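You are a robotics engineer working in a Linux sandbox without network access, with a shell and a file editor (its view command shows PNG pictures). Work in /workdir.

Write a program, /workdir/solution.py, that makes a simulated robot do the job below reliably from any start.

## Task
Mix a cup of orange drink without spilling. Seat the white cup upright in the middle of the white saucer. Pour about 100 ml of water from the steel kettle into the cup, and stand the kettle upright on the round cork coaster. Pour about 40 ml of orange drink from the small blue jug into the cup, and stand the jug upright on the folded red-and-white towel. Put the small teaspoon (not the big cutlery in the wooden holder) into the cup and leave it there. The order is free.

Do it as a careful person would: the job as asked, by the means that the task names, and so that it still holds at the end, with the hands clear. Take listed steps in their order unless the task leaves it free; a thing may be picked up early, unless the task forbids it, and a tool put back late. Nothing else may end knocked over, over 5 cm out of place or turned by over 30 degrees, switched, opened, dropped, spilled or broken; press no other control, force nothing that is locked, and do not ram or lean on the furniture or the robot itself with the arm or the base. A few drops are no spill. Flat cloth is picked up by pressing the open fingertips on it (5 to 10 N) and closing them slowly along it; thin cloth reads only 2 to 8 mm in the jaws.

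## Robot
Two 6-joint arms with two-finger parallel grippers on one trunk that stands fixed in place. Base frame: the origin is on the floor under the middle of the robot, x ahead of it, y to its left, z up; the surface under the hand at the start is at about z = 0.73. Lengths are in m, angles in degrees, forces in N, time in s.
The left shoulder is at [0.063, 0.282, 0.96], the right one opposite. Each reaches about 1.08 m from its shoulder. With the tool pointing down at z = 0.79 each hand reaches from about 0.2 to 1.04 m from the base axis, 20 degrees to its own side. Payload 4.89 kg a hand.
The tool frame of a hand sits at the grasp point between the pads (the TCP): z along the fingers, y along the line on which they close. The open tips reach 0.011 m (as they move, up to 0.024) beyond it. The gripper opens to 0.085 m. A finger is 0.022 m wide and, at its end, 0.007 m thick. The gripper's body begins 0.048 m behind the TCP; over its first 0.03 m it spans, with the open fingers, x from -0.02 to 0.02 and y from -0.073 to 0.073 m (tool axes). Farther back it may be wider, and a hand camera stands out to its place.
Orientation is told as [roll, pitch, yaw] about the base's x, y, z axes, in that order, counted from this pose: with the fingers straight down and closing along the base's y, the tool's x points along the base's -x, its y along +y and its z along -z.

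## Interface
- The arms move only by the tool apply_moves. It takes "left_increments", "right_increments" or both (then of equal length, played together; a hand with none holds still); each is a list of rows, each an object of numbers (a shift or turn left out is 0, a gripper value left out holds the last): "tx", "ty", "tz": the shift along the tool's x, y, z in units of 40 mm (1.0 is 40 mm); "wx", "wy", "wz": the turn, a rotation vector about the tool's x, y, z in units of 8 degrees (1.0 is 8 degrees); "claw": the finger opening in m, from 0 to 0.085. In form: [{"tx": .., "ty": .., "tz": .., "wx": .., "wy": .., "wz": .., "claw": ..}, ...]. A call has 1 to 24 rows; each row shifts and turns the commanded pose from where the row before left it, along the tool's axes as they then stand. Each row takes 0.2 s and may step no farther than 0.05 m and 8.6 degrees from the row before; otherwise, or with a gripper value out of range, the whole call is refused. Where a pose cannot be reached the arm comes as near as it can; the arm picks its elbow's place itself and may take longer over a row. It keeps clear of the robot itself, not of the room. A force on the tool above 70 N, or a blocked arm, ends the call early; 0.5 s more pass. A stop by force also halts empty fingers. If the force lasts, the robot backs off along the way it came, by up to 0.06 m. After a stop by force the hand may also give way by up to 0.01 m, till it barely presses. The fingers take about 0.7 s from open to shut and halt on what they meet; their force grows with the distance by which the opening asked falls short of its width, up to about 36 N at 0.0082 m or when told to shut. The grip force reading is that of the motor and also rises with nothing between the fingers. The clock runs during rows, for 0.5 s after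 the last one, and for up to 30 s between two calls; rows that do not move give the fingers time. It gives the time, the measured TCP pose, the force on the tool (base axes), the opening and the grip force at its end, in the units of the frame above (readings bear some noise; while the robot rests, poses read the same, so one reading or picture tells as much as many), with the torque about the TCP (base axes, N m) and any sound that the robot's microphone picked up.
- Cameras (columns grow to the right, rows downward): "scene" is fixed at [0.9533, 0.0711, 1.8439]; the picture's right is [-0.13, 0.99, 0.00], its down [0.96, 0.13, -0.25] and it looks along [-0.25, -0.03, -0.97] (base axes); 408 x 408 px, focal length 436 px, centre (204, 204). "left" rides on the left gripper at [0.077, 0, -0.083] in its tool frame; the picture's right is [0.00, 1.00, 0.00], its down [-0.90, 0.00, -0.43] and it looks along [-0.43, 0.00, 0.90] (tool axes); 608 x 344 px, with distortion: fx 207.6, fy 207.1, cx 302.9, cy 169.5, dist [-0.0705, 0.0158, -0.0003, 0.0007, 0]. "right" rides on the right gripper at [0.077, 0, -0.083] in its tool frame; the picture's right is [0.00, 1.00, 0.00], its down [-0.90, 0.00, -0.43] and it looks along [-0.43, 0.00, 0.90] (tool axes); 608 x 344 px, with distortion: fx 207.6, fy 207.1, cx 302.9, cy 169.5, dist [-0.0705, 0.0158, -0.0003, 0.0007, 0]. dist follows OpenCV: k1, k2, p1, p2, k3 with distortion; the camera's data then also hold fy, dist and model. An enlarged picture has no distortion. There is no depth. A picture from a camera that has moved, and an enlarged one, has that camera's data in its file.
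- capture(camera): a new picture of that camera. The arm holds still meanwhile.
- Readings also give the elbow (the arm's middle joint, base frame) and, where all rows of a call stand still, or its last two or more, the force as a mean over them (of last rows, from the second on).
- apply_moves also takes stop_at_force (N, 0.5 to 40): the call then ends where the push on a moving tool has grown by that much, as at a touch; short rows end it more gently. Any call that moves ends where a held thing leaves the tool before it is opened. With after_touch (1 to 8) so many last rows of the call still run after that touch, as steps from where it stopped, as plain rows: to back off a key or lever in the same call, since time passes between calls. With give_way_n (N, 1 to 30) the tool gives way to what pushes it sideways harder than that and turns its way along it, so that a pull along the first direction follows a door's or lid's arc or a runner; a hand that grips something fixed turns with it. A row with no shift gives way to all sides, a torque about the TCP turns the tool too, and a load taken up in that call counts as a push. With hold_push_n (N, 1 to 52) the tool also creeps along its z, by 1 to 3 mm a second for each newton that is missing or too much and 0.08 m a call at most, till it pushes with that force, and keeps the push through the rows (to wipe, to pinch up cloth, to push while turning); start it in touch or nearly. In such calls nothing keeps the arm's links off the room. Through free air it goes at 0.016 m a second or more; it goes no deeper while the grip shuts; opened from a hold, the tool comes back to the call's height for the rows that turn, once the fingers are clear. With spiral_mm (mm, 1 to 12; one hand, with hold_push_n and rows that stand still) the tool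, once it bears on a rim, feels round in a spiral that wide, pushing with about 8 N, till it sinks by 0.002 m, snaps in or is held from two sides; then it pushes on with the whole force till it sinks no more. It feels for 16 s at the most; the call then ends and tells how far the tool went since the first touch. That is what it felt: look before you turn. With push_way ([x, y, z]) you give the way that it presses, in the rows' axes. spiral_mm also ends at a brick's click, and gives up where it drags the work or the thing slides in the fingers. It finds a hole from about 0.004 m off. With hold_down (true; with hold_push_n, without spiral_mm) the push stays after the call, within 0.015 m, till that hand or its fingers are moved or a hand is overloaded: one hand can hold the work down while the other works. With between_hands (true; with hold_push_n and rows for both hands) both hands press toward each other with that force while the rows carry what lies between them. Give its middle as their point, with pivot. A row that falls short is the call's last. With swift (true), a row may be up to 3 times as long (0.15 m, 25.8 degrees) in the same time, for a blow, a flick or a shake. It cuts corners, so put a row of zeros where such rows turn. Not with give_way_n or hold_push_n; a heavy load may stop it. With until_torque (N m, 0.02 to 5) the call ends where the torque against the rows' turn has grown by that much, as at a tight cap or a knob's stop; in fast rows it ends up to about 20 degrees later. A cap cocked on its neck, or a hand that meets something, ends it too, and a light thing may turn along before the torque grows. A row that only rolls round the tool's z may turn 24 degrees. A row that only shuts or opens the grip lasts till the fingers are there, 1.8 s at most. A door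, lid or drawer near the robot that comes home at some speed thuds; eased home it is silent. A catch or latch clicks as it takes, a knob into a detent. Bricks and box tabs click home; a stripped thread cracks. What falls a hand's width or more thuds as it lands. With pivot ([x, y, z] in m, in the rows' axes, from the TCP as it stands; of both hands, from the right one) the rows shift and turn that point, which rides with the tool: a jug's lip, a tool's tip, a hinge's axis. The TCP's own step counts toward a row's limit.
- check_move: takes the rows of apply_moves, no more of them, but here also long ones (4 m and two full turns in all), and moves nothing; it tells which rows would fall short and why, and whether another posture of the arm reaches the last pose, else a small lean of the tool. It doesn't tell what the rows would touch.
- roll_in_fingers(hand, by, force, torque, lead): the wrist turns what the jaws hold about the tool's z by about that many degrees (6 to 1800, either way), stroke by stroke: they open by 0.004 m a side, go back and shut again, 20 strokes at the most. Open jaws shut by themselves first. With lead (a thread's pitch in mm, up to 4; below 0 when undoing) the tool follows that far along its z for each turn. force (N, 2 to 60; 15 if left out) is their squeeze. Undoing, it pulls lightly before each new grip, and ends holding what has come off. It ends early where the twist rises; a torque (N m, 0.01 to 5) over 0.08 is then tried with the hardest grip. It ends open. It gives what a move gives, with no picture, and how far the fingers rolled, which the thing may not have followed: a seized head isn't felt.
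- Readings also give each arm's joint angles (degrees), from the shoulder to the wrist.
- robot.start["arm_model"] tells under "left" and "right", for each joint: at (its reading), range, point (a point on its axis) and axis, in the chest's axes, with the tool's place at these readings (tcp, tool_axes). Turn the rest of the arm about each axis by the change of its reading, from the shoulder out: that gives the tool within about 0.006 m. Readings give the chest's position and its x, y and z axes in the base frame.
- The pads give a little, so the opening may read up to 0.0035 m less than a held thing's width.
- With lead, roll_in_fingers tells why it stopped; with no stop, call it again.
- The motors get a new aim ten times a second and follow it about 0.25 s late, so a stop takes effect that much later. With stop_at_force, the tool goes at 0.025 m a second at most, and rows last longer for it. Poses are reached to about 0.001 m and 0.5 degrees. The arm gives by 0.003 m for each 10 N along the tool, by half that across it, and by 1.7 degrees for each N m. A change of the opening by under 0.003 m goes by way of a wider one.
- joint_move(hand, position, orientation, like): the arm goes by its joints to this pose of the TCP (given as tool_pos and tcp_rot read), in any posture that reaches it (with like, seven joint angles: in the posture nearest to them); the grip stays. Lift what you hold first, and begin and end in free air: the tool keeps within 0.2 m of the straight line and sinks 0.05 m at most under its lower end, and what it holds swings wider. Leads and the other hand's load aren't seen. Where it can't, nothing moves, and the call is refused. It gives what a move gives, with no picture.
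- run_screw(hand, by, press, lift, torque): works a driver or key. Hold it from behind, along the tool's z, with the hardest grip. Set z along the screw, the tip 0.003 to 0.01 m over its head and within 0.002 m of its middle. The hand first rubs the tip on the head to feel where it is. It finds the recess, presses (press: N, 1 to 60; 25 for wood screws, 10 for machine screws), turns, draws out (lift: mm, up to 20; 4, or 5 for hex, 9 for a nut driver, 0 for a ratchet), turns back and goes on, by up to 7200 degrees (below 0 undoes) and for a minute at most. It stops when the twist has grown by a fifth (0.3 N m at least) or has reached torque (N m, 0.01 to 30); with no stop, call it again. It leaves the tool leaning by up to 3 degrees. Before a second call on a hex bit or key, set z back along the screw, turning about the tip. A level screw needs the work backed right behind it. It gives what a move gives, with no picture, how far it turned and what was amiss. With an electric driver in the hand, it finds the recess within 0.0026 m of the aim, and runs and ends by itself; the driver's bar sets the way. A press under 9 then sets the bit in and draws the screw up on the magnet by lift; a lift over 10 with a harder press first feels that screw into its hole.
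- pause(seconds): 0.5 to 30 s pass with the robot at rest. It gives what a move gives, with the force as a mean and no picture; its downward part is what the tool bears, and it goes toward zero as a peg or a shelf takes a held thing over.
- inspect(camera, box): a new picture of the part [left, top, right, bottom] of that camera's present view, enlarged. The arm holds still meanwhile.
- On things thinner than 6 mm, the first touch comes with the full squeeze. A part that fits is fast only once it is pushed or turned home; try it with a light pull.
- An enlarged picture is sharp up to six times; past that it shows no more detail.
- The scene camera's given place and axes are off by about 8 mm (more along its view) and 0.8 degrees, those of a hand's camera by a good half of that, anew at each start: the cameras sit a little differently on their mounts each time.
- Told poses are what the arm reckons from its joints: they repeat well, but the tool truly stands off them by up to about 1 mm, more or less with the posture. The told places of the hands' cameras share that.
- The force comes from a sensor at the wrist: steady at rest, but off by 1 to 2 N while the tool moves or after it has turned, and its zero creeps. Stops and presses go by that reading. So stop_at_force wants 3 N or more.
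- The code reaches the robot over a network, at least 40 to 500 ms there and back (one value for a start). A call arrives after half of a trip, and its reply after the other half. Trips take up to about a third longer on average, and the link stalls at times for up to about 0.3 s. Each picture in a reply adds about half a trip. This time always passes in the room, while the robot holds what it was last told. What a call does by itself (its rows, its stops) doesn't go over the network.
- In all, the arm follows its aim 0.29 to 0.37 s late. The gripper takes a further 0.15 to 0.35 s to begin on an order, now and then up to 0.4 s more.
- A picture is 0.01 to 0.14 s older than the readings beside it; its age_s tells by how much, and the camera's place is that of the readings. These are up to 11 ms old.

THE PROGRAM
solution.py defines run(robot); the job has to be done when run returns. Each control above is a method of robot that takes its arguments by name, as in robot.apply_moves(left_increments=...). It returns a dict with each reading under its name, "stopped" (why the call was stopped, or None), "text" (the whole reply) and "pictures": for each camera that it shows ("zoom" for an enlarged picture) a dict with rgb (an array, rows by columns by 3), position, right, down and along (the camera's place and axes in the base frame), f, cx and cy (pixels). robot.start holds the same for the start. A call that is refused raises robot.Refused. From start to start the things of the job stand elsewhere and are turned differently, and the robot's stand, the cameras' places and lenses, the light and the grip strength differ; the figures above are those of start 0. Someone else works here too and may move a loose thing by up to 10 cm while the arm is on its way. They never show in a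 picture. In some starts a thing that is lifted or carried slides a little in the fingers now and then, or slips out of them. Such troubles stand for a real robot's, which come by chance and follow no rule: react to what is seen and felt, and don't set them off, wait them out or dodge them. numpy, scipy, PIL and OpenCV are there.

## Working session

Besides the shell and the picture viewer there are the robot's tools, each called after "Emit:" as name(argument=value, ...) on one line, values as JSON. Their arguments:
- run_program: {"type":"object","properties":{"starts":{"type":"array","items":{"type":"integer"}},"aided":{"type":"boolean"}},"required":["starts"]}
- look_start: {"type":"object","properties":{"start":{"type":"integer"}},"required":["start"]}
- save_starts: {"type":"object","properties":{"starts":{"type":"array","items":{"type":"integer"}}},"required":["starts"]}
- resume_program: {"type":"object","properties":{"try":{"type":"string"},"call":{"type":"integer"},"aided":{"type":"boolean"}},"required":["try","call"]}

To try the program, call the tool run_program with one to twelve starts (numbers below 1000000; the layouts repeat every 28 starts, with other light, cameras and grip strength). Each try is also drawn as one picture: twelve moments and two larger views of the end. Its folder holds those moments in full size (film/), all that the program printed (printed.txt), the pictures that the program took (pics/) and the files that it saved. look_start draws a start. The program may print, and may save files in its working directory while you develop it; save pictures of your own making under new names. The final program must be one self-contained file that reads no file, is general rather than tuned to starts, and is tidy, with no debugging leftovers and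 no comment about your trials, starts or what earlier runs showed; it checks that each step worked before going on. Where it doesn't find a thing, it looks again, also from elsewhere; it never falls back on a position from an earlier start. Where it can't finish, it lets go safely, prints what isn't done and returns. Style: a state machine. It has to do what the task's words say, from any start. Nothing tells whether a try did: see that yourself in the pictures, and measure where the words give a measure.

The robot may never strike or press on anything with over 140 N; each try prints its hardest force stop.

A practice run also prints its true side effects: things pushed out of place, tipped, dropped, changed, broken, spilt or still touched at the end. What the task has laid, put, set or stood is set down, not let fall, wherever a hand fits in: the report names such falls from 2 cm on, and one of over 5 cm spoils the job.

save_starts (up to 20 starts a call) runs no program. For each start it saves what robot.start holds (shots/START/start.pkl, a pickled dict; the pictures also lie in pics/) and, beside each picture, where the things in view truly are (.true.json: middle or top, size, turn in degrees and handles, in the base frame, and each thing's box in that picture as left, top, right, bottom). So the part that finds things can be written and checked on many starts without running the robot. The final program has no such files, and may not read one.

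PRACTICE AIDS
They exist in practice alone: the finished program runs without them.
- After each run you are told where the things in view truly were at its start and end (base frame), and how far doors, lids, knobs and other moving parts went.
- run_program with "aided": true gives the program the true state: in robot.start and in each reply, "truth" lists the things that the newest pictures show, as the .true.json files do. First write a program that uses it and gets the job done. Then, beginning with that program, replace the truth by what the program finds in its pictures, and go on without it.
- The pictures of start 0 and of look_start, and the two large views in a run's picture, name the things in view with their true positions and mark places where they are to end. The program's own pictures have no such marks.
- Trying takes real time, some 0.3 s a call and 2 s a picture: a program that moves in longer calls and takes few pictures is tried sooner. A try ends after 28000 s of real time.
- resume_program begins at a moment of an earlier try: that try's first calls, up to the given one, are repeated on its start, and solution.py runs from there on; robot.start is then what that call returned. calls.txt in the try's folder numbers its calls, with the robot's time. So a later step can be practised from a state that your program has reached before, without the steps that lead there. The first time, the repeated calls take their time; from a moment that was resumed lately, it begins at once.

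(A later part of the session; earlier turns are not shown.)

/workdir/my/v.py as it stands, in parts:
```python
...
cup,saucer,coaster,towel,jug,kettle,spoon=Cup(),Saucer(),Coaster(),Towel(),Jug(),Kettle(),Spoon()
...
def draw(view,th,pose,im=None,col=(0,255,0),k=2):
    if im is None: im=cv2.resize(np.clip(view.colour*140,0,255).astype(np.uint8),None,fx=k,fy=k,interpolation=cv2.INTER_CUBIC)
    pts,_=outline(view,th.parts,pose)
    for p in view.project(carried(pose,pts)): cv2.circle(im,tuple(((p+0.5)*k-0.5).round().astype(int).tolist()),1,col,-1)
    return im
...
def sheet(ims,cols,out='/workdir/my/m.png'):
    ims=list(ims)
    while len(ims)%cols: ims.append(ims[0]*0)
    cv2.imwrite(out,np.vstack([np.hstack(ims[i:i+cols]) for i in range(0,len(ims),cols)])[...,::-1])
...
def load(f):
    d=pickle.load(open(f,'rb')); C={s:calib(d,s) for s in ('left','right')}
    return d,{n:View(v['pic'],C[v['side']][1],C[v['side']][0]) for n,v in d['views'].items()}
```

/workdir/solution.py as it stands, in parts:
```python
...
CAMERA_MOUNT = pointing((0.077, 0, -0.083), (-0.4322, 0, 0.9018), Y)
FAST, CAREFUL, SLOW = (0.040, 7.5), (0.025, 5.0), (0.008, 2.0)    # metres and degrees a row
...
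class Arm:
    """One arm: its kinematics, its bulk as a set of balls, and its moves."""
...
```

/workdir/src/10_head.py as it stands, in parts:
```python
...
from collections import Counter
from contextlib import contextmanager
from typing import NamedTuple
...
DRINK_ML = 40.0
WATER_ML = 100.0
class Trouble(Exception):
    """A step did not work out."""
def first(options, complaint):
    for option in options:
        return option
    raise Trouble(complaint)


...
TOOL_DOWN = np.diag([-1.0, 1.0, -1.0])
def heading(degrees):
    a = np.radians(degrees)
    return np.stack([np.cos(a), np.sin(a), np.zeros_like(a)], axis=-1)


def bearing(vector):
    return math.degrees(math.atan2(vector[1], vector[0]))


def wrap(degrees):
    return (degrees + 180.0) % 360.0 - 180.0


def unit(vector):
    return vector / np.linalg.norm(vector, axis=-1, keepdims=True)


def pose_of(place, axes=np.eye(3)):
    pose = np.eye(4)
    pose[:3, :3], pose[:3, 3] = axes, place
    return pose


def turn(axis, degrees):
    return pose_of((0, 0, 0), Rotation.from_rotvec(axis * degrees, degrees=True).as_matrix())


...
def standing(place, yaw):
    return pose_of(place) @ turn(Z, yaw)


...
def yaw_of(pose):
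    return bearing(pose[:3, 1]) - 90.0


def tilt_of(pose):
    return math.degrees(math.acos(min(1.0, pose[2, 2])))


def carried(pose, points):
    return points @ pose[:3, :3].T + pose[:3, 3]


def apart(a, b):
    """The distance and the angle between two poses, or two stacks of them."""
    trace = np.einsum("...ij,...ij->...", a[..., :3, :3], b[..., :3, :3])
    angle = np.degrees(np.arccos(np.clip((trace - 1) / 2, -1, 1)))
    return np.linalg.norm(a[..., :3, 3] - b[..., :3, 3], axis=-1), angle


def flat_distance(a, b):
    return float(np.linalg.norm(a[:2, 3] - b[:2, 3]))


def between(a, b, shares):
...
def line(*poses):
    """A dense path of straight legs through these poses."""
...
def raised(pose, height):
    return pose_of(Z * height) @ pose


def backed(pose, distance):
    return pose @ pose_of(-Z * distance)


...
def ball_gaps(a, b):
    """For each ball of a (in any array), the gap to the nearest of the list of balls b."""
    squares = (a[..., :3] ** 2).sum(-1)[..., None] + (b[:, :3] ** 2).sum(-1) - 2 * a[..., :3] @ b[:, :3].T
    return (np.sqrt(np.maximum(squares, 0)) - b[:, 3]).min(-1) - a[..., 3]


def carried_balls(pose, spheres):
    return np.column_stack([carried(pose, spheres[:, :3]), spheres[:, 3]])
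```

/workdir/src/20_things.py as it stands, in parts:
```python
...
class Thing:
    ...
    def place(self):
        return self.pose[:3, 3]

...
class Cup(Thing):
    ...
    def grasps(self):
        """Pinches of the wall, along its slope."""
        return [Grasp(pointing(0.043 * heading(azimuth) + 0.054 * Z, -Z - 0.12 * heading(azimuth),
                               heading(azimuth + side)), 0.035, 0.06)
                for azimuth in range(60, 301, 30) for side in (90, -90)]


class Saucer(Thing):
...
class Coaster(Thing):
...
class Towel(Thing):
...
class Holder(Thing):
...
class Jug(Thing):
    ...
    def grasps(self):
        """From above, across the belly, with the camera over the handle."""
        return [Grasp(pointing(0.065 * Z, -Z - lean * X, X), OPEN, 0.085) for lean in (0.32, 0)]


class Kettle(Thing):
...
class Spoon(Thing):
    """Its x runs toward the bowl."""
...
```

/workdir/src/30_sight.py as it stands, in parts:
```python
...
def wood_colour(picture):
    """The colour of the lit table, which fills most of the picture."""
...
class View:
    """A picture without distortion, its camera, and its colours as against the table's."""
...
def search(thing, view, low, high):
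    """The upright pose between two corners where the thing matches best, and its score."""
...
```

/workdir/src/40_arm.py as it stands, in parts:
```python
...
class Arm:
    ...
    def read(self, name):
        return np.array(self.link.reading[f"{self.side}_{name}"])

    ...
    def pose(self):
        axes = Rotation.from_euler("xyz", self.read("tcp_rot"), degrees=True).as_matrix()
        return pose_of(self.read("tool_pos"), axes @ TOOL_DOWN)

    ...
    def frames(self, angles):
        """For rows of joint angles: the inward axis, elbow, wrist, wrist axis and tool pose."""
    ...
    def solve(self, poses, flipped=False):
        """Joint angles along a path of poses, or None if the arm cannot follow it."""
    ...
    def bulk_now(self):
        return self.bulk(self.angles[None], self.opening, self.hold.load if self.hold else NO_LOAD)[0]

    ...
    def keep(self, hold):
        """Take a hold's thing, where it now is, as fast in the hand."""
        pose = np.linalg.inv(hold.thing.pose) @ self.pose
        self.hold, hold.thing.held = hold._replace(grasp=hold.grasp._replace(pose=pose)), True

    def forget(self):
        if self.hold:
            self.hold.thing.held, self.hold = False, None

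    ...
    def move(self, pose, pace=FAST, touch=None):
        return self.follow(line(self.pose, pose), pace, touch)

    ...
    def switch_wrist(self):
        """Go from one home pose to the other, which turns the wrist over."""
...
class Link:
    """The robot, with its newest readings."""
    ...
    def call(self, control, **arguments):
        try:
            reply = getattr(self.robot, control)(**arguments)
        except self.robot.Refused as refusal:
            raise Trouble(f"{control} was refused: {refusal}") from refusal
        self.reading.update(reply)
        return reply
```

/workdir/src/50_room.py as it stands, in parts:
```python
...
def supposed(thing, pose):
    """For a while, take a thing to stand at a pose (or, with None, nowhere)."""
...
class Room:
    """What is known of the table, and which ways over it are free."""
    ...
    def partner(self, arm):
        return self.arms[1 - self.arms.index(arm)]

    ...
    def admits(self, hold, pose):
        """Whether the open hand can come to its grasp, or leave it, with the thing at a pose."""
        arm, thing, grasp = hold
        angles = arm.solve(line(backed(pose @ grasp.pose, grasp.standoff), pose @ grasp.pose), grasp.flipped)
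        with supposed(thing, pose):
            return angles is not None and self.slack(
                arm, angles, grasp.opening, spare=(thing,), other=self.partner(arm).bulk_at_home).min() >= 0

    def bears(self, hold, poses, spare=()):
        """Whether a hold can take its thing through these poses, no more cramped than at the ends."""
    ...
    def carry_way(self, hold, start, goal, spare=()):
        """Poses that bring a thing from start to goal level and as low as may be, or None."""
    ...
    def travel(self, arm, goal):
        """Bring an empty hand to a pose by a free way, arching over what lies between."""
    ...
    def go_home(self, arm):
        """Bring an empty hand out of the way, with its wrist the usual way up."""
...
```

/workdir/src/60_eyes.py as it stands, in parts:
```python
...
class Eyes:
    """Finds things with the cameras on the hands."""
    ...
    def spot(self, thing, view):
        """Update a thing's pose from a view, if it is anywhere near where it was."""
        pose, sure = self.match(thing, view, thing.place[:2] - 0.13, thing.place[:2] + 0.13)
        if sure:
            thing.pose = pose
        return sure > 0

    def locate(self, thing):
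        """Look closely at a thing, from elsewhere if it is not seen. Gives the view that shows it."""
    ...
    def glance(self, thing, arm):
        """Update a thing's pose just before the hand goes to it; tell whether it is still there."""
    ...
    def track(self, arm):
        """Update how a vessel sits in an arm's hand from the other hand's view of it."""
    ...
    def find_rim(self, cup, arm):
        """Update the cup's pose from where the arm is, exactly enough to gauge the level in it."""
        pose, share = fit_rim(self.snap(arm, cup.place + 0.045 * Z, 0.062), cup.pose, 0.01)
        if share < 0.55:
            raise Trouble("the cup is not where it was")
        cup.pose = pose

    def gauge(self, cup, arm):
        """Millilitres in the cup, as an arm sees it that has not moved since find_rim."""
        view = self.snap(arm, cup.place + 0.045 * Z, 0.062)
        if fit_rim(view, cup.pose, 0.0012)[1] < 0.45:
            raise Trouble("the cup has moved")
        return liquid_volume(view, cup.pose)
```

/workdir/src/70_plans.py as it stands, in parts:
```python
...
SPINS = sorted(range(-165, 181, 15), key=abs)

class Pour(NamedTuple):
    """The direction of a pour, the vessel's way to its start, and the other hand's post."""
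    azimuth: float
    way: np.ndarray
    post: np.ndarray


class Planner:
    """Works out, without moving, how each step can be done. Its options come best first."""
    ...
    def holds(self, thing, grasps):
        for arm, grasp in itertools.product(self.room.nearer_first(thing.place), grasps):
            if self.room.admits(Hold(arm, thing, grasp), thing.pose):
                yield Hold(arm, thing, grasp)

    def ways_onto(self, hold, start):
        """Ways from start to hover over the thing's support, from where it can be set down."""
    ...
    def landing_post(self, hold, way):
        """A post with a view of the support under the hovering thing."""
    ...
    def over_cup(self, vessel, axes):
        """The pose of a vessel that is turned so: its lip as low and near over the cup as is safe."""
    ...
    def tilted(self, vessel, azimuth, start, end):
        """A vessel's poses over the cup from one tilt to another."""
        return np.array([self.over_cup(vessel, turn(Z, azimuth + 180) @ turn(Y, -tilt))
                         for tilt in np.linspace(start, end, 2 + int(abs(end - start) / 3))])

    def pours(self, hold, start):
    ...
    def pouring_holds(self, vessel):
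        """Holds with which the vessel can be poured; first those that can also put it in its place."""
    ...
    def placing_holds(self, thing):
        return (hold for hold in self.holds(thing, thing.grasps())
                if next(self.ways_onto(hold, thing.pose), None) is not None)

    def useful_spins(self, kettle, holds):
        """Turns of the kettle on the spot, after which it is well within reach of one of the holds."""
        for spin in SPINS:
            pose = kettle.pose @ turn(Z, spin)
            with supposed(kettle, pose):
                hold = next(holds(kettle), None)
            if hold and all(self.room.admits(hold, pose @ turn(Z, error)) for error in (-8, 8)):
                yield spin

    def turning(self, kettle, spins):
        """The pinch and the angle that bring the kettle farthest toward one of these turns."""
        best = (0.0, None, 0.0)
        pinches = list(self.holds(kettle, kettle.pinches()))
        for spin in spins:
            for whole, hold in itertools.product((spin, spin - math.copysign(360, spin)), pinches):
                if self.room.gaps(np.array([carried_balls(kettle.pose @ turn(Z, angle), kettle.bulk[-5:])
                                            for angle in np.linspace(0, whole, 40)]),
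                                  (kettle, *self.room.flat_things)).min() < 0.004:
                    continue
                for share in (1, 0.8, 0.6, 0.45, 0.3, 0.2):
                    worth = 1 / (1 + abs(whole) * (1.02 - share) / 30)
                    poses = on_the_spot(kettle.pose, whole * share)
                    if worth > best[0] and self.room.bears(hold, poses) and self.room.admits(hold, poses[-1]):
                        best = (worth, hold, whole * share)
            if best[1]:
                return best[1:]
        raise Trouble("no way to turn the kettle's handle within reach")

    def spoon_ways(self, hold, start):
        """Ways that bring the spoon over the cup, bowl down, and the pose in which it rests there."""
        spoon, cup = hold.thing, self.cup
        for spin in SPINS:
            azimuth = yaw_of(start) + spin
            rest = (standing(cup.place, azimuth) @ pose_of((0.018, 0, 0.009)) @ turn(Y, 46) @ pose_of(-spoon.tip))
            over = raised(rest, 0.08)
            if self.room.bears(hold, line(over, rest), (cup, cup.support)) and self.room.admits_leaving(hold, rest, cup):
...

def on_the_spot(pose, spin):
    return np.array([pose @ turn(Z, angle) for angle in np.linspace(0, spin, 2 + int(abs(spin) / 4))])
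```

```bash
cd /workdir && python - <<'E'
f='src/70_plans.py'
s=open(f).read()
a=s.index("    def useful_spins")
s=s[:a]+'''    def useful_spins(self, kettle, holds):
        """Turns of the kettle on the spot, the least first, that bring it well within reach of a hold."""
        for spin in sorted(range(-300, 301, 15), key=abs)[1:]:
            poses = on_the_spot(kettle.pose, spin)
            swept = np.array([carried_balls(pose, kettle.bulk) for pose in poses])
            gaps = self.room.gaps(swept, (kettle, *self.room.flat_things)).min(1)
            if gaps.min() > min(0.006, gaps[0] - 0.004):
                with supposed(kettle, poses[-1]):
                    hold = next(holds(kettle), None)
                if hold and all(self.room.admits(hold, poses[-1] @ turn(Z, error)) for error in (-8, 8)):
                    yield spin

    def turns(self, kettle, spin):
        """Pinches, and the share of a turn that each can make; the longest first."""
        pinches = list(self.holds(kettle, kettle.pinches()))
        for share, hold in itertools.product((1, 0.75, 0.55, 0.4, 0.25), pinches):
            poses = on_the_spot(kettle.pose, spin * share)
            if self.room.bears(hold, poses) and self.room.admits(hold, poses[-1]):
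                yield hold, spin * share

    def spoon_ways(self, hold, start):
        """Ways that bring the spoon over the cup, bowl down, and the pose in which it rests there."""
        cup = self.cup
        for spin in SPINS:
            tip = standing(cup.place, yaw_of(start) + spin) @ pose_of((0.018, 0, 0.009))
            rest = tip @ turn(Y, 46) @ pose_of(-hold.thing.tip)
            over = raised(rest, 0.08)
            if self.room.admits(hold, rest) and self.room.bears(hold, line(over, rest), (cup, cup.support)):
                way = self.room.carry_way(hold, start, over)
                if way is not None:
                    yield way, rest

    def spoon_holds(self, spoon):
        return (hold for hold in self.holds(spoon, spoon.grasps()) if any(self.spoon_ways(hold, spoon.pose)))
'''
s=s.replace('''class Pour(NamedTuple):''','''def on_the_spot(pose, spin):
    return np.array([pose @ turn(Z, angle) for angle in np.linspace(0, spin, 2 + int(abs(spin) / 4))])


class Pour(NamedTuple):''')
open(f,'w').write(s)
E
cat > src/80_hands.py <<'E'


# ---------------------------------------------------------------- handling

class Hands:
    """Takes, carries, sets down and pours."""

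    def __init__(self, link, room, eyes, planner):
        self.link, self.room, self.eyes, self.planner = link, room, eyes, planner
        self.engaged = None         # the hold whose fingers are at its thing
        self.origin = None          # where that thing stood

    def take(self, hold):
        """Close a hand on a thing, which stays where it stands."""
        arm, thing, grasp = hold
        self.room.go_home(self.room.partner(arm))
        if grasp.flipped:
            self.room.go_home(arm)
            arm.switch_wrist()
        arm.grip(grasp.opening)
        self.room.travel(arm, backed(thing.pose @ grasp.pose, grasp.standoff))
        if not self.eyes.glance(thing, arm):
            raise Trouble(f"the {thing.name} has gone from in front of the hand")
        self.engaged, self.origin = hold, thing.pose
        goal = thing.pose @ grasp.pose
        if arm.follow(line(arm.pose, backed(goal, grasp.standoff - 0.01), goal), SLOW, touch=7):
            raise Trouble(f"the fingers met something on the way to the {thing.name}")
        arm.grip(0)
        if not thing.widths[0] < arm.opening < thing.widths[1]:
            raise Trouble(f"the fingers missed the {thing.name}")
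        arm.keep(hold)
        return arm

    def carry(self, arm, poses, pace=CAREFUL):
        """Take what an arm holds through these poses; the other arm gives way if it must."""
        other = self.room.partner(arm)
        if arm.hold.angles(poses) is None:
            raise Trouble(f"the {arm.side} arm cannot carry the {arm.hold.thing.name} that way")
        if ball_gaps(arm.hold.swept(poses), other.bulk_now()).min() < 0.025:
            self.room.go_home(other)
        arm.follow(poses @ arm.hold.grasp.pose, pace)

    def lower(self, arm, goal, beyond=0.012):
        """Bring what an arm holds down to a goal, or as far as it can go; tell whether it touched."""
        _, thing, grasp = arm.hold
        if thing.place[2] > goal[2, 3] + 0.03:
            if arm.move(raised(goal, 0.02) @ grasp.pose, SLOW, touch=thing.press):
                return True
        return arm.move(raised(goal, -beyond) @ grasp.pose, CREEP, touch=thing.press)

    def let_go(self):
        """Open the engaged hand and draw it back the way it came."""
        (arm, _, grasp), self.engaged = self.engaged, None
        arm.forget()
        arm.grip(grasp.opening)
        arm.move(backed(arm.pose, grasp.standoff), SLOW)
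        if arm.flipped:
            self.room.go_home(arm)

    def set_down(self, arm, goal):
        if not self.lower(arm, goal):
            raise Trouble(f"the {arm.hold.thing.name} finds nothing to stand on")
        arm.hold.thing.pose = goal
        self.let_go()

    def set_on_support(self, arm):
        """Carry a thing over its support, see with the other hand that this is still there, and set it down."""
        thing, watcher = arm.hold.thing, self.room.partner(arm)
        support = thing.support
        for _ in range(4):
            way = first(self.planner.ways_onto(arm.hold, thing.pose), f"no way onto the {support.name}")
            post = self.planner.landing_post(arm.hold, way)
            self.carry(arm, way)
            if post is None:
                break
            self.room.travel(watcher, post)
            before = support.pose
            if not self.eyes.spot(support, self.eyes.snap(watcher, support.place, 0.17)):
                raise Trouble(f"the {support.name} is not where it was")
            if flat_distance(before, support.pose) < 0.012:
                support.pose = between(before, support.pose, 0.5)[0]
                break
        else:
            raise Trouble(f"the {support.name} does not stay in one place")
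        goal = standing(thing.goal, yaw_of(way[-1]))
        self.carry(arm, line(thing.pose, raised(goal, 0.03)))
        if post is not None and not isinstance(thing, Cup) and self.eyes.track(arm):
            self.carry(arm, line(thing.pose, raised(goal, 0.025)), SLOW)
        self.set_down(arm, goal)

    def put_back(self, arm):
        """Set what an arm holds down where it came from."""
        thing = arm.hold.thing
        if apart(thing.pose, self.origin)[0] < 0.006:
            self.let_go()
            return
        way = self.room.carry_way(arm.hold, thing.pose, raised(self.origin, 0.025), (thing.support,))
        if way is None:
            raise Trouble(f"no way back for the {thing.name}")
        self.carry(arm, way)
        self.set_down(arm, self.origin)

    def pour(self, arm, volume):
        """Pour from what an arm holds till the cup has that volume; the other hand watches."""
        vessel, cup, watcher = arm.hold.thing, self.planner.cup, self.room.partner(arm)
        azimuth, way, post = first(self.planner.pours(arm.hold, vessel.pose), f"no way to pour the {vessel.name}")
        self.room.travel(watcher, post)
        self.eyes.find_rim(cup, watcher)
        self.carry(arm, way)
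        try:
            stages = np.linspace(0, vessel.dry_tilt, 3)
            for start, end in zip(stages, stages[1:]):
                self.watch_vessel(arm)
                self.carry(arm, self.planner.tilted(vessel, azimuth, start, end), SLOW)
            self.watch_vessel(arm)
            self.eyes.find_rim(cup, watcher)
            return self.dose(arm, azimuth, volume)
        finally:
            if arm.hold:
                self.carry(arm, self.planner.tilted(vessel, azimuth, tilt_of(vessel.pose), 0), SLOW)
                self.eyes.track(arm)

    def watch_vessel(self, arm):
        if not (self.eyes.track(arm) or self.eyes.track(arm)):
            raise Trouble(f"the {arm.hold.thing.name} is not seen in the hand")

    def tip(self, arm, azimuth, angle, pace=SLOW):
        """Tilt the vessel on by an angle, its lip staying over the cup."""
        vessel = arm.hold.thing
        angles = np.linspace(0, angle, 2 + int(abs(angle) / 3))
        self.carry(arm, np.array([self.planner.over_cup(vessel, turn(heading(azimuth + 90), part) @ vessel.pose)
                                  for part in angles]), pace)

    def dose(self, arm, azimuth, volume):
        """Tilt in small steps by the rising level, tilt back in time, and top up if it falls short."""
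        vessel, cup, watcher = arm.hold.thing, self.planner.cup, self.room.partner(arm)
        level = self.eyes.gauge(cup, watcher)
        for _ in range(3):
            if level > volume - 4:
                break
            rate, time = 0.0, self.link.time
            while level + 1.2 * rate < volume - 1.5 and tilt_of(vessel.pose) < vessel.last_tilt:
                lacking = volume - level - rate * vessel.settling
                if lacking > 1:
                    self.tip(arm, azimuth, np.clip(0.7 * lacking / vessel.ml_a_degree, 0.3, vessel.tilt_step))
                    self.eyes.track(arm)
                before, level = level, self.eyes.gauge(cup, watcher)
                rate, time = max(0.0, (level - before) / (self.link.time - time)), self.link.time
            self.tip(arm, azimuth, -5 * vessel.tilt_step, CAREFUL)
            self.link.call("pause", seconds=2.5)
            level = self.eyes.gauge(cup, watcher)
            if level < volume - 4:
                self.tip(arm, azimuth, 3 * vessel.tilt_step)
        return level
E
cat > src/90_job.py <<'E'


# ---------------------------------------------------------------- the job

ATTEMPTS = 5


class Job:
    """The state machine. Each state is a method that returns the next one; Trouble leads to recover."""

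    def __init__(self, robot):
        self.cup, self.jug, self.kettle = Cup(Saucer()), Jug(Towel()), Kettle(Coaster())
        self.spoon, self.holder = Spoon(), Holder()
        self.link = Link(robot)
        self.room = Room([Arm(self.link, "left"), Arm(self.link, "right")],
                         [self.cup, self.jug, self.kettle, self.spoon, self.holder,
                          self.cup.support, self.jug.support, self.kettle.support])
        self.eyes = Eyes(self.link, self.room)
        self.planner = Planner(self.room, self.cup)
        self.hands = Hands(self.link, self.room, self.eyes, self.planner)
        self.steps = {      # state: (what it does, the step that it needs)
            self.calibrate: ("calibrate the cameras", None),
            self.seat_cup: ("seat the cup on the saucer", self.calibrate),
            self.pour_drink: ("pour the orange drink", self.seat_cup),
            self.park_jug: ("stand the jug on the towel", self.calibrate),
            self.pour_water: ("pour the water", self.pour_drink),
            self.park_kettle: ("stand the kettle on the coaster", self.calibrate),
            self.add_spoon: ("put the teaspoon into the cup", self.seat_cup)}
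        self.done = set()
        self.attempts = Counter()
        self.drink = 0.0

    def run(self):
        state = self.survey
        while state:
            try:
                state = state()
            except Trouble as trouble:
                print(f"{state.__name__}: {trouble}")
                self.attempts[state] += 1
                state = self.recover if self.attempts[self.recover] < ATTEMPTS else self.give_up
        for step, (words, _) in self.steps.items():
            if step not in self.done:
                print(f"Not done: {words}")

    # States that steer

    def survey(self):
        covered = [thing for step, thing in ((self.park_kettle, self.kettle.support), (self.add_spoon, self.spoon))
                   if step in self.done]
        missing = self.eyes.survey([thing for thing in self.room.things if thing not in covered])
        unknown = [thing.name for thing in missing if thing.pose is None and thing is not self.holder]
        if unknown:
            raise Trouble("not found: " + ", ".join(unknown))
        self.room.floor = TABLE
        return self.choose

    def choose(self):
        for step, (_, needs) in self.steps.items():
            if step not in self.done and needs in (None, *self.done) and self.attempts[step] < ATTEMPTS:
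                return step
        return self.finish

    def recover(self):
        """Free the hands, then look at the table anew."""
        if self.hands.engaged:
            arm = self.hands.engaged.arm
            if arm.hold:
                arm.grip(0)
                self.hands.put_back(arm)
            else:
                self.hands.let_go()
        for arm in self.room.arms:
            self.room.go_home(arm)
        return self.survey if self.attempts[self.survey] < ATTEMPTS else None

    def give_up(self):
        """Set down what is held, right where it is, and let go."""
        with suppress(Trouble):
            arm = self.hands.engaged.arm if self.hands.engaged else None
            if arm and arm.hold:
                self.hands.lower(arm, standing((*arm.hold.thing.place[:2], TABLE), yaw_of(arm.hold.thing.pose)))
        with suppress(Trouble):
            if self.hands.engaged:
                self.hands.let_go()
        return None

    def finish(self):
        for arm in self.room.arms:
            self.room.go_home(arm)
        return None

    # States that do the steps

    def calibrate(self):
        for arm in self.room.arms:
            self.eyes.calibrate(arm, self.cup.support)
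        self.done.add(self.calibrate)
        return self.choose

    def seat_cup(self):
        self.stand(self.cup, 0.007)
        self.done.add(self.seat_cup)
        return self.choose

    def pour_drink(self):
        self.eyes.locate(self.jug)
        arm = self.hands.take(first(self.planner.pouring_holds(self.jug), "no hold for pouring the jug"))
        self.drink = self.hands.pour(arm, DRINK_ML)
        print(f"The cup holds {self.drink:.0f} ml of drink.")
        if self.drink < 0.8 * DRINK_ML:
            raise Trouble("too little drink came out")
        self.done.add(self.pour_drink)
        return self.choose

    def park_jug(self):
        self.stand(self.jug, 0.03)
        self.done.add(self.park_jug)
        return self.choose

    def pour_water(self):
        self.bring_handle_round(self.planner.pouring_holds)
        arm = self.hands.take(first(self.planner.pouring_holds(self.kettle), "no hold for pouring the kettle"))
        water = self.hands.pour(arm, self.drink + WATER_ML) - self.drink
        print(f"The cup holds {water:.0f} ml of water.")
        if water < 0.85 * WATER_ML:
            raise Trouble("too little water came out")
        self.done.add(self.pour_water)
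        return self.choose

    def park_kettle(self):
        self.stand(self.kettle, 0.02)
        self.done.add(self.park_kettle)
        return self.choose

    def add_spoon(self):
        self.eyes.locate(self.cup)
        self.eyes.locate(self.spoon)
        arm = self.hands.take(first(self.planner.spoon_holds(self.spoon), "no hold for the teaspoon"))
        way, rest = first(self.planner.spoon_ways(arm.hold, self.spoon.pose), "no way into the cup")
        self.hands.carry(arm, way)
        self.hands.lower(arm, rest, beyond=0)
        self.hands.let_go()
        self.eyes.locate(self.cup)
        self.done.add(self.add_spoon)
        return self.choose

    # What the steps share

    def stand(self, thing, tolerance):
        """Stand a thing on its support, and see that it stands there."""
        for _ in range(4):
            if thing.held:
                arm = self.hands.engaged.arm
                if next(self.planner.ways_onto(arm.hold, thing.pose), None) is None:
                    self.hands.put_back(arm)
                else:
                    self.hands.set_on_support(arm)
            view = self.eyes.locate(thing)
            self.eyes.spot(thing.support, view)
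            if flat_distance(thing.pose, thing.support.pose) < tolerance:
                return
            if thing is self.kettle:
                self.bring_handle_round(self.planner.placing_holds)
            self.hands.take(first(self.planner.placing_holds(thing), f"no hold for moving the {thing.name}"))
        raise Trouble(f"the {thing.name} does not get onto the {thing.support.name}")

    def bring_handle_round(self, holds):
        """Turn the kettle on the spot, if need be, till one of these holds can reach its handle."""
        kettle = self.kettle
        for _ in range(6):
            self.eyes.locate(kettle)
            if next(holds(kettle), None):
                return
            spin = first(self.planner.useful_spins(kettle, holds), "no turn brings the kettle's handle within reach")
            pinch, angle = first(self.planner.turns(kettle, spin), "no pinch can turn the kettle")
            arm = self.hands.take(pinch)
            self.hands.carry(arm, on_the_spot(kettle.pose, angle), SLOW)
            self.hands.let_go()


def run(robot):
    Job(robot).run()
E
sed -i 's/from contextlib import contextmanager/from contextlib import contextmanager, suppress/' src/10_head.py
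cat > my/fake.py <<'E'
"""Offline kinematic dry run of the job with true poses."""
import sys,pickle,glob,time,json,os
src=''.join(open(f).read() for f in sorted(glob.glob('/workdir/src/*.py')))
open('/tmp/sol_fake.py','w').write(src)
exec(compile(src,'/tmp/sol_fake.py','exec'))
TN={'cup':('cup',0.015),'saucer':('saucer',0),'coaster':('coaster',0),'towel':('folded tea towel',0),'jug':('milk jug',0.0198),'kettle':('electric kettle',0.0365),'teaspoon':('teaspoon',0)}
def layout(n):
    tr={}
    for f in glob.glob(f'/workdir/shots/{n}/pics/*.true.json'):
        for t in json.load(open(f))['things']: tr[t['name']]=t
    out={}
    for k,(nm,o) in TN.items():
        if nm not in tr: return None
        t=tr[nm]; c=np.array(t.get('centre',t.get('top')))-o*heading(t['yaw']); c[2]=TABLE; out[k]=standing(c,t['yaw'])
    return out
class FakeRobot:
    Refused=KeyError
    def __init__(s,n): s.start=pickle.load(open(f'/workdir/shots/{n}/start.pkl','rb'))
    def pause(s,**k): return {}
def setq(arm,q):
    r=arm.link.reading; P=arm.frames(q[None])[4][0]
    r[arm.side+'_joint angles']=np.insert(q,2,0); r[arm.side+'_tool_pos']=P[:3,3]
    r[arm.side+'_tcp_rot']=Rotation.from_matrix(P[:3,:3]@TOOL_DOWN).as_euler('xyz',degrees=True)
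LOG=[]; W={}
def follow(arm,path,pace=FAST,touch=None):
    lim=arm.limits.copy(); arm.limits=lim+[-3,3]
    q=arm.solve(path,arm.flipped); arm.limits=lim
    if q is None: raise Trouble('FAKE unreachable')
    d,a=apart(path[:-1],path[1:]); arm.link.reading['time_s']+=0.2*np.maximum(d/(min(pace[0],0.005) if touch else pace[0]),a/pace[1]).sum()+1.3
    hit=False
    if touch and arm.hold and pace is CREEP and not isinstance(arm.hold.thing,Spoon): q=arm.solve(raised(path[-1],0.012)[None],arm.flipped); hit=True
    setq(arm,q[-1])
    if arm.hold:
        th=arm.hold.thing; th.pose=arm.pose@np.linalg.inv(arm.hold.grasp.pose); W['true'][th.name]=th.pose
        if hasattr(th,'lip'): W['tilt'][th.name]=max(W['tilt'].get(th.name,0),tilt_of(th.pose))
    return hit
def grip(arm,o):
    e=W['job'].hands.engaged
    arm.link.reading[arm.side+'_grip_width']=o if o>0 else np.mean(e.thing.widths)
def switch(arm): setq(arm,arm.solve((arm.home if arm.flipped else arm.flipped_home)[None],not arm.flipped)[0])
Arm.follow,Arm.grip,Arm.switch_wrist=follow,grip,switch
def snap(s,arm,t,h): W['pics']+=1; s.link.reading['time_s']+=0.8
Eyes.snap=snap
Eyes.match=lambda s,th,v,lo,hi:(W['true'][th.name],1.0)
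far_edge=lambda v: W['wall']
def fit(th,v,p,*a,**k): return W['true'][th.name],np.eye(4),1.0
def fit_rim(v,p,s): return W['true']['cup'],1.0
def liquid_volume(v,p): return max(0,W['tilt'].get('jug',0)-58)*4.5+max(0,W['tilt'].get('kettle',0)-64)*18
_take=Hands.take
def take(s,h):
    g=h.grasp.pose; LOG.append(f"take {h.thing.name} {h.arm.side[0]}"+(f" yaw{yaw_of(h.thing.pose):.0f} z={np.round(g[:3,2],1)}" if h.thing.name=='kettle' else '')); return _take(s,h)
Hands.take=take
_dose=Hands.dose
def dose(s,arm,az,v):
    w=s.room.partner(arm); e=(w.pose@CAMERA_MOUNT)[:3,3]-s.planner.cup.place
    LOG.append(f"az{wrap(az):.0f} eye{wrap(bearing(e)-az):.0f}/{math.degrees(math.acos(unit(e)[2])):.0f}/{e[2]:.2f}"); return _dose(s,arm,az,v)
Hands.dose=dose
_lp=Planner.landing_post
def lp(s,h,w):
    p=_lp(s,h,w)
    if p is None: LOG.append('NOPOST')
    return p
Planner.landing_post=lp
import builtins
def print(*a):
    if 'holds' not in a[0]: LOG.append('!! '+' '.join(map(str,a)))
def dry(n,true=None,wall=None):
    true=dict(true or layout(n)); wall=wall or WALLS[n%28][0]
    true.setdefault('cutlery holder',standing((wall-0.055,WALLS[n%28][1],TABLE),0))
    LOG.clear(); W.update(true=true,tilt={},pics=0,wall=wall)
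    W['job']=j=Job(FakeRobot(n)); t=time.time(); j.run()
    return f"{n}: cpu {time.time()-t:.0f} sim {j.link.time:.0f} pics {W['pics']} | "+'; '.join(LOG)
WALLS=pickle.load(open('/workdir/my/walls.pkl','rb')) if os.path.exists('/workdir/my/walls.pkl') else None
if __name__=='__main__':
    for n in map(int,sys.argv[1:]): builtins.print(dry(n),flush=True)
E
cat > my/t_walls.py <<'E'
exec(open('/workdir/my/v.py').read())
import json
out={}; ims=[]
for n in range(28):
    st=pickle.load(open(f'shots/{n}/start.pkl','rb')); p=st['pictures']['scene']
    v=View(p,np.eye(4),wood_colour(p)); w=far_edge(v); h=Holder()
    s,P=search(h,v,np.array([0.85,-0.1]),np.array([1.12,0.45]))
    names={t['name'] for f in glob.glob(f'shots/{n}/pics/*.true.json') for t in json.load(open(f))['things']}
    print(n,w and round(w,3),round(s,2),P[:2,3],round(yaw_of(P)),[k for k,(nm,_) in TN.items() if nm not in names])
    out[n]=(w,P[1,3],P[0,3])
pickle.dump(out,open('my/walls.pkl','wb'))
E
python my/t_walls.py
```

```text
0 1.1 0.41 [1.03 0.2 ] 70 []
1 1.112 0.71 [0.97 0.28] 10 []
2 1.103 0.62 [0.98 0.26] 80 []
3 1.094 0.5 [0.99 0.2 ] 0 []
4 1.109 0.62 [1.  0.2] 80 []
5 1.118 0.61 [1.   0.17] 10 []
6 1.04 0.71 [0.98 0.16] 0 []
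7 1.103 0.55 [0.98 0.21] 80 []
8 1.073 0.38 [1.   0.18] 10 []
9 1.106 0.31 [1.03 0.16] 60 []
10 1.109 0.52 [1.04 0.13] 20 []
11 1.091 0.74 [1.03 0.14] 0 []
12 None 0.23 [ 0.99 -0.08] 10 []
13 1.082 0.51 [1.01 0.13] 60 []
14 1.046 0.66 [0.98 0.2 ] 80 []
15 None 0.39 [ 1.06 -0.07] 20 []
16 1.103 0.78 [1.03 0.11] 80 []
17 1.139 0.27 [1.05 0.22] 30 []
18 1.085 0.57 [1.03 0.23] 10 []
19 None 0.19 [1.08 0.24] 0 []
20 1.1 0.78 [0.97 0.22] 10 []
21 1.043 0.73 [0.94 0.18] 70 []
22 None 0.17 [1.03 0.1 ] 10 []
23 1.097 0.76 [1.03 0.11] 10 []
24 None 0.41 [1.03 0.13] 80 []
25 1.094 0.57 [0.96 0.15] 0 []
26 1.103 0.32 [1.03 0.15] 80 []
27 1.109 0.73 [1.02 0.25] 80 []
```

```bash
cd /workdir && cat > my/t_hold.py <<'E'
exec(open('/workdir/my/v.py').read())
ims=[]
for f in sorted(glob.glob('runs/01[345]*/data.pkl')):
    d,V=load(f); h=Holder(); r=[]
    for n,v in V.items():
        if n.startswith('survey'):
            s,P=search(h,v,np.array([0.33,-0.48]),np.array([1.12,0.58])); P2,_,sh=fit(h,[v],P); w=far_edge(v)
            r.append((n[7:],w and round(float(w),3),round(s,2),round(sh,2),P2[:2,3].round(3).tolist()))
            if n=='survey_left_0.78': ims.append(cv2.resize(draw(v,h,P2),None,fx=.4,fy=.4,interpolation=cv2.INTER_AREA))
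    print(f[5:16],r)
sheet(ims,3)
E
python my/t_hold.py; python - <<'E'
import pickle,sys
sys.argv=['x']
exec(open('/workdir/my/fake.py').read().split("class FakeRobot")[0])
w=pickle.load(open('/workdir/my/walls.pkl','rb')); o={}
for n,(a,y,x) in w.items():
    L=layout(n); k=L['kettle']; ext=max(carried(k,X*0.162)[0],k[0,3]+0.088)
    o[n]=(max(a or 1.11,ext+0.01),y if y>0.08 else 0.18); print(n,a and round(a,3),round(ext,3),end=' | ')
pickle.dump(o,open('/workdir/my/walls.pkl','wb'))
E
```

```text
013_start0/ [('left_0.5', None, -0.01, 0.0, [0.839, 0.08]), ('right_0.5', None, -0.01, 0.0, [0.851, -0.088]), ('left_0.78', None, 0.29, 0.62, [1.042, 0.205]), ('right_0.78', None, 0.46, 0.69, [1.042, 0.202])]
013_start10 [('left_0.5', None, 0.02, 0.06, [0.661, -0.096]), ('right_0.5', None, 0.02, 0.07, [0.632, -0.046]), ('left_0.78', None, 0.32, 0.57, [1.042, 0.13]), ('right_0.78', None, 0.43, 0.23, [1.003, 0.108])]
014_start12 [('left_0.5', None, -0.01, 0.0, [0.83, 0.005]), ('right_0.5', None, 0.02, 0.0, [0.65, -0.391]), ('left_0.78', None, 0.28, 0.67, [1.041, 0.119]), ('right_0.78', None, 0.34, 0.29, [1.024, 0.126])]
014_start20 [('left_0.5', None, 0.03, 0.11, [0.655, 0.014]), ('right_0.5', None, 0.02, 0.09, [0.683, -0.042]), ('left_0.78', None, 0.56, 0.31, [0.969, 0.204]), ('right_0.78', None, 0.63, 0.41, [0.965, 0.205])]
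014_start26 [('left_0.5', None, 0.02, 0.0, [0.425, -0.097]), ('right_0.5', None, -0.01, 0.0, [0.815, 0.287]), ('left_0.78', None, 0.35, 0.47, [1.041, 0.143]), ('right_0.78', None, 0.35, 0.35, [1.024, 0.142])]
014_start3/ [('left_0.5', None, 0.05, 0.07, [0.466, 0.027]), ('right_0.5', None, 0.02, 0.0, [0.674, -0.046]), ('left_0.78', None, 0.49, 0.36, [1.0, 0.212]), ('right_0.78', None, 0.58, 0.5, [1.001, 0.206])]
014_start36 [('left_0.5', None, -0.01, 0.31, [0.836, -0.134]), ('right_0.5', None, 0.01, 0.0, [0.608, -0.397]), ('left_0.78', 1.049, 0.49, 0.33, [0.988, 0.16]), ('right_0.78', 1.058, 0.72, 0.5, [0.988, 0.151])]
014_start5/ [('left_0.5', None, -0.01, 0.0, [0.839, -0.277]), ('right_0.5', None, -0.01, 0.0, [0.836, -0.154]), ('left_0.78', None, 0.55, 0.33, [0.989, 0.16]), ('right_0.78', None, 0.64, 0.58, [0.988, 0.155])]
015_start20 [('left_0.5', None, 0.04, 0.08, [0.697, 0.075]), ('right_0.5', None, 0.02, 0.05, [0.672, -0.037]), ('left_0.78', None, 0.57, 0.31, [0.971, 0.204]), ('right_0.78', None, 0.61, 0.44, [0.964, 0.204])]
0 1.1 1.079 | 1 1.112 1.013 | 2 1.103 1.076 | 3 1.094 1.045 | 4 1.109 1.064 | 5 1.118 1.014 | 6 1.04 0.985 | 7 1.103 1.057 | 8 1.073 0.949 | 9 1.106 1.069 | 10 1.109 1.103 | 11 1.091 1.093 | 12 None 1.089 | 13 1.082 1.019 | 14 1.046 1.052 | 15 None 1.091 | 16 1.103 1.04 | 17 1.139 1.071 | 18 1.085 1.044 | 19 None 1.104 | 20 1.1 0.936 | 21 1.043 1.012 | 22 None 0.989 | 23 1.097 1.043 | 24 None 1.103 | 25 1.094 1.078 | 26 1.103 1.099 | 27 1.109 1.033 | 
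```

View /workdir/my/m.png

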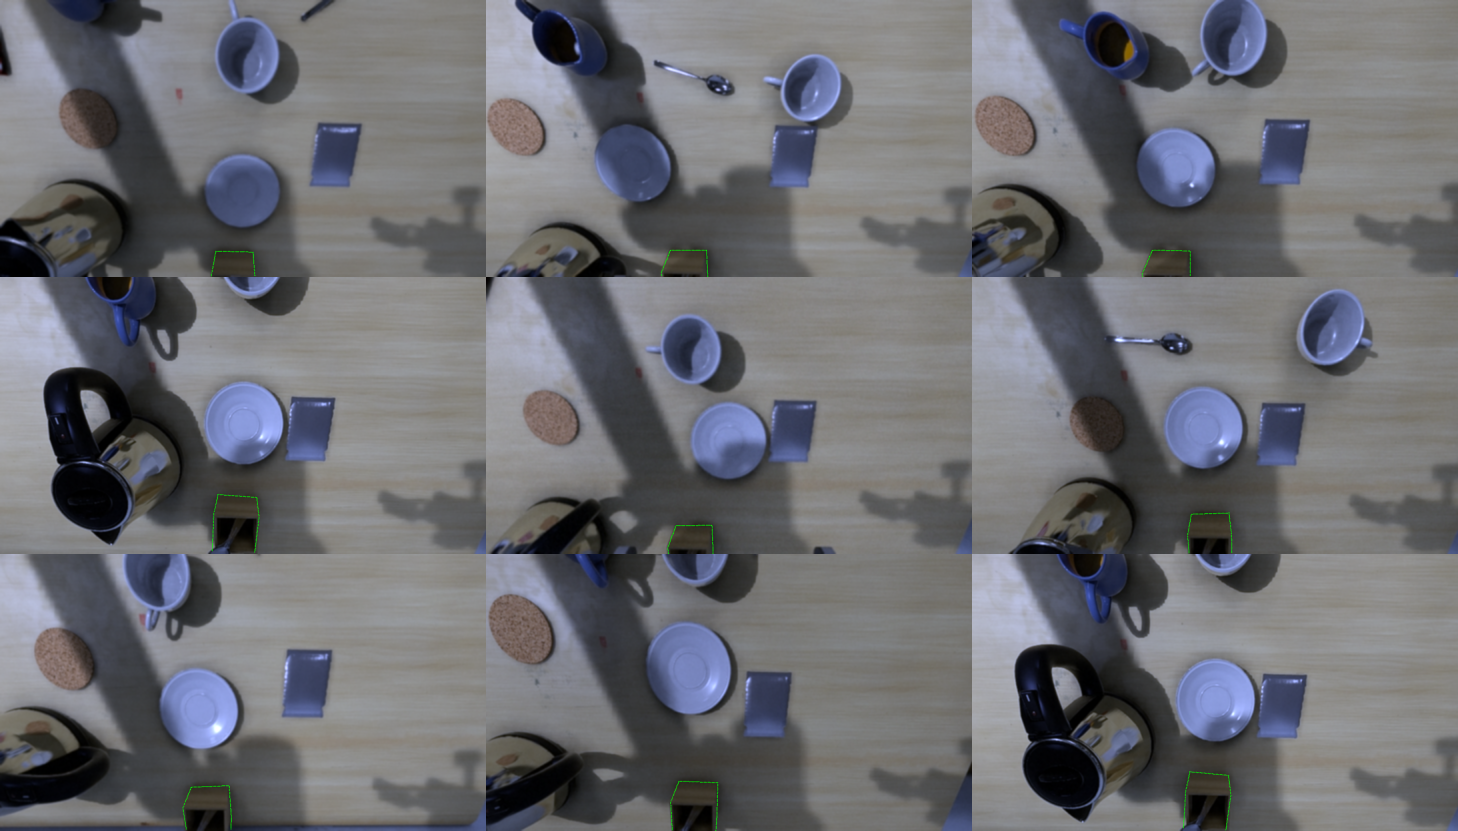

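```bash
cd /workdir && export OMP_NUM_THREADS=1 OPENBLAS_NUM_THREADS=1 && (timeout 550 python my/fake.py 0 1 2 3 4 5 6 > /tmp/a.txt 2>&1 & timeout 550 python my/fake.py 7 8 9 10 11 12 13 > /tmp/b.txt 2>&1; wait); cat /tmp/a.txt /tmp/b.txt | cut -c1-700
```

```text
0: cpu 0 sim 6 pics 0 | !! survey: the left arm finds no place to look from; !! survey: the left arm finds no place to look from; !! survey: the left arm finds no place to look from; !! survey: the left arm finds no place to look from; !! survey: the left arm finds no place to look from; !! Not done: calibrate the cameras; !! Not done: seat the cup on the saucer; !! Not done: pour the orange drink; !! Not done: stand the jug on the towel; !! Not done: pour the water; !! Not done: stand the kettle on the coaster; !! Not done: put the teaspoon into the cup
1: cpu 0 sim 6 pics 0 | !! survey: the left arm finds no place to look from; !! survey: the left arm finds no place to look from; !! survey: the left arm finds no place to look from; !! survey: the left arm finds no place to look from; !! survey: the left arm finds no place to look from; !! Not done: calibrate the cameras; !! Not done: seat the cup on the saucer; !! Not done: pour the orange drink; !! Not done: stand the jug on the towel; !! Not done: pour the water; !! Not done: stand the kettle on the coaster; !! Not done: put the teaspoon into the cup
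2: cpu 0 sim 6 pics 0 | !! survey: the left arm finds no place to look from; !! survey: the left arm finds no place to look from; !! survey: the left arm finds no place to look from; !! survey: the left arm finds no place to look from; !! survey: the left arm finds no place to look from; !! Not done: calibrate the cameras; !! Not done: seat the cup on the saucer; !! Not done: pour the orange drink; !! Not done: stand the jug on the towel; !! Not done: pour the water; !! Not done: stand the kettle on the coaster; !! Not done: put the teaspoon into the cup
3: cpu 0 sim 6 pics 0 | !! survey: the left arm finds no place to look from; !! survey: the left arm finds no place to look from; !! survey: the left arm finds no place to look from; !! survey: the left arm finds no place to look from; !! survey: the left arm finds no place to look from; !! Not done: calibrate the cameras; !! Not done: seat the cup on the saucer; !! Not done: pour the orange drink; !! Not done: stand the jug on the towel; !! Not done: pour the water; !! Not done: stand the kettle on the coaster; !! Not done: put the teaspoon into the cup
4: cpu 0 sim 6 pics 0 | !! survey: the left arm finds no place to look from; !! survey: the left arm finds no place to look from; !! survey: the left arm finds no place to look from; !! survey: the left arm finds no place to look from; !! survey: the left arm finds no place to look from; !! Not done: calibrate the cameras; !! Not done: seat the cup on the saucer; !! Not done: pour the orange drink; !! Not done: stand the jug on the towel; !! Not done: pour the water; !! Not done: stand the kettle on the coaster; !! Not done: put the teaspoon into the cup
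5: cpu 0 sim 6 pics 0 | !! survey: the left arm finds no place to look from; !! survey: the left arm finds no place to look from; !! survey: the left arm finds no place to look from; !! survey: the left arm finds no place to look from; !! survey: the left arm finds no place to look from; !! Not done: calibrate the cameras; !! Not done: seat the cup on the saucer; !! Not done: pour the orange drink; !! Not done: stand the jug on the towel; !! Not done: pour the water; !! Not done: stand the kettle on the coaster; !! Not done: put the teaspoon into the cup
6: cpu 0 sim 6 pics 0 | !! survey: the left arm finds no place to look from; !! survey: the left arm finds no place to look from; !! survey: the left arm finds no place to look from; !! survey: the left arm finds no place to look from; !! survey: the left arm finds no place to look from; !! Not done: calibrate the cameras; !! Not done: seat the cup on the saucer; !! Not done: pour the orange drink; !! Not done: stand the jug on the towel; !! Not done: pour the water; !! Not done: stand the kettle on the coaster; !! Not done: put the teaspoon into the cup
7: cpu 0 sim 6 pics 0 | !! survey: the left arm finds no place to look from; !! survey: the left arm finds no place to look from; !! survey: the left arm finds no place to look from; !! survey: the left arm finds no place to look from; !! survey: the left arm finds no place to look from; !! Not done: calibrate the cameras; !! Not done: seat the cup on the saucer; !! Not done: pour the orange drink; !! Not done: stand the jug on the towel; !! Not done: pour the water; !! Not done: stand the kettle on the coaster; !! Not done: put the teaspoon into the cup
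8: cpu 0 sim 6 pics 0 | !! survey: the left arm finds no place to look from; !! survey: the left arm finds no place to look from; !! survey: the left arm finds no place to look from; !! survey: the left arm finds no place to look from; !! survey: the left arm finds no place to look from; !! Not done: calibrate the cameras; !! Not done: seat the cup on the saucer; !! Not done: pour the orange drink; !! Not done: stand the jug on the towel; !! Not done: pour the water; !! Not done: stand the kettle on the coaster; !! Not done: put the teaspoon into the cup
9: cpu 0 sim 6 pics 0 | !! survey: the left arm finds no place to look from; !! survey: the left arm finds no place to look from; !! survey: the left arm finds no place to look from; !! survey: the left arm finds no place to look from; !! survey: the left arm finds no place to look from; !! Not done: calibrate the cameras; !! Not done: seat the cup on the saucer; !! Not done: pour the orange drink; !! Not done: stand the jug on the towel; !! Not done: pour the water; !! Not done: stand the kettle on the coaster; !! Not done: put the teaspoon into the cup
10: cpu 0 sim 6 pics 0 | !! survey: the left arm finds no place to look from; !! survey: the left arm finds no place to look from; !! survey: the left arm finds no place to look from; !! survey: the left arm finds no place to look from; !! survey: the left arm finds no place to look from; !! Not done: calibrate the cameras; !! Not done: seat the cup on the saucer; !! Not done: pour the orange drink; !! Not done: stand the jug on the towel; !! Not done: pour the water; !! Not done: stand the kettle on the coaster; !! Not done: put the teaspoon into the cup
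11: cpu 0 sim 6 pics 0 | !! survey: the left arm finds no place to look from; !! survey: the left arm finds no place to look from; !! survey: the left arm finds no place to look from; !! survey: the left arm finds no place to look from; !! survey: the left arm finds no place to look from; !! Not done: calibrate the cameras; !! Not done: seat the cup on the saucer; !! Not done: pour the orange drink; !! Not done: stand the jug on the towel; !! Not done: pour the water; !! Not done: stand the kettle on the coaster; !! Not done: put the teaspoon into the cup
12: cpu 0 sim 6 pics 0 | !! survey: the left arm finds no place to look from; !! survey: the left arm finds no place to look from; !! survey: the left arm finds no place to look from; !! survey: the left arm finds no place to look from; !! survey: the left arm finds no place to look from; !! Not done: calibrate the cameras; !! Not done: seat the cup on the saucer; !! Not done: pour the orange drink; !! Not done: stand the jug on the towel; !! Not done: pour the water; !! Not done: stand the kettle on the coaster; !! Not done: put the teaspoon into the cup
13: cpu 0 sim 6 pics 0 | !! survey: the left arm finds no place to look from; !! survey: the left arm finds no place to look from; !! survey: the left arm finds no place to look from; !! survey: the left arm finds no place to look from; !! survey: the left arm finds no place to look from; !! Not done: calibrate the cameras; !! Not done: seat the cup on the saucer; !! Not done: pour the orange drink; !! Not done: stand the jug on the towel; !! Not done: pour the water; !! Not done: stand the kettle on the coaster; !! Not done: put the teaspoon into the cup
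```

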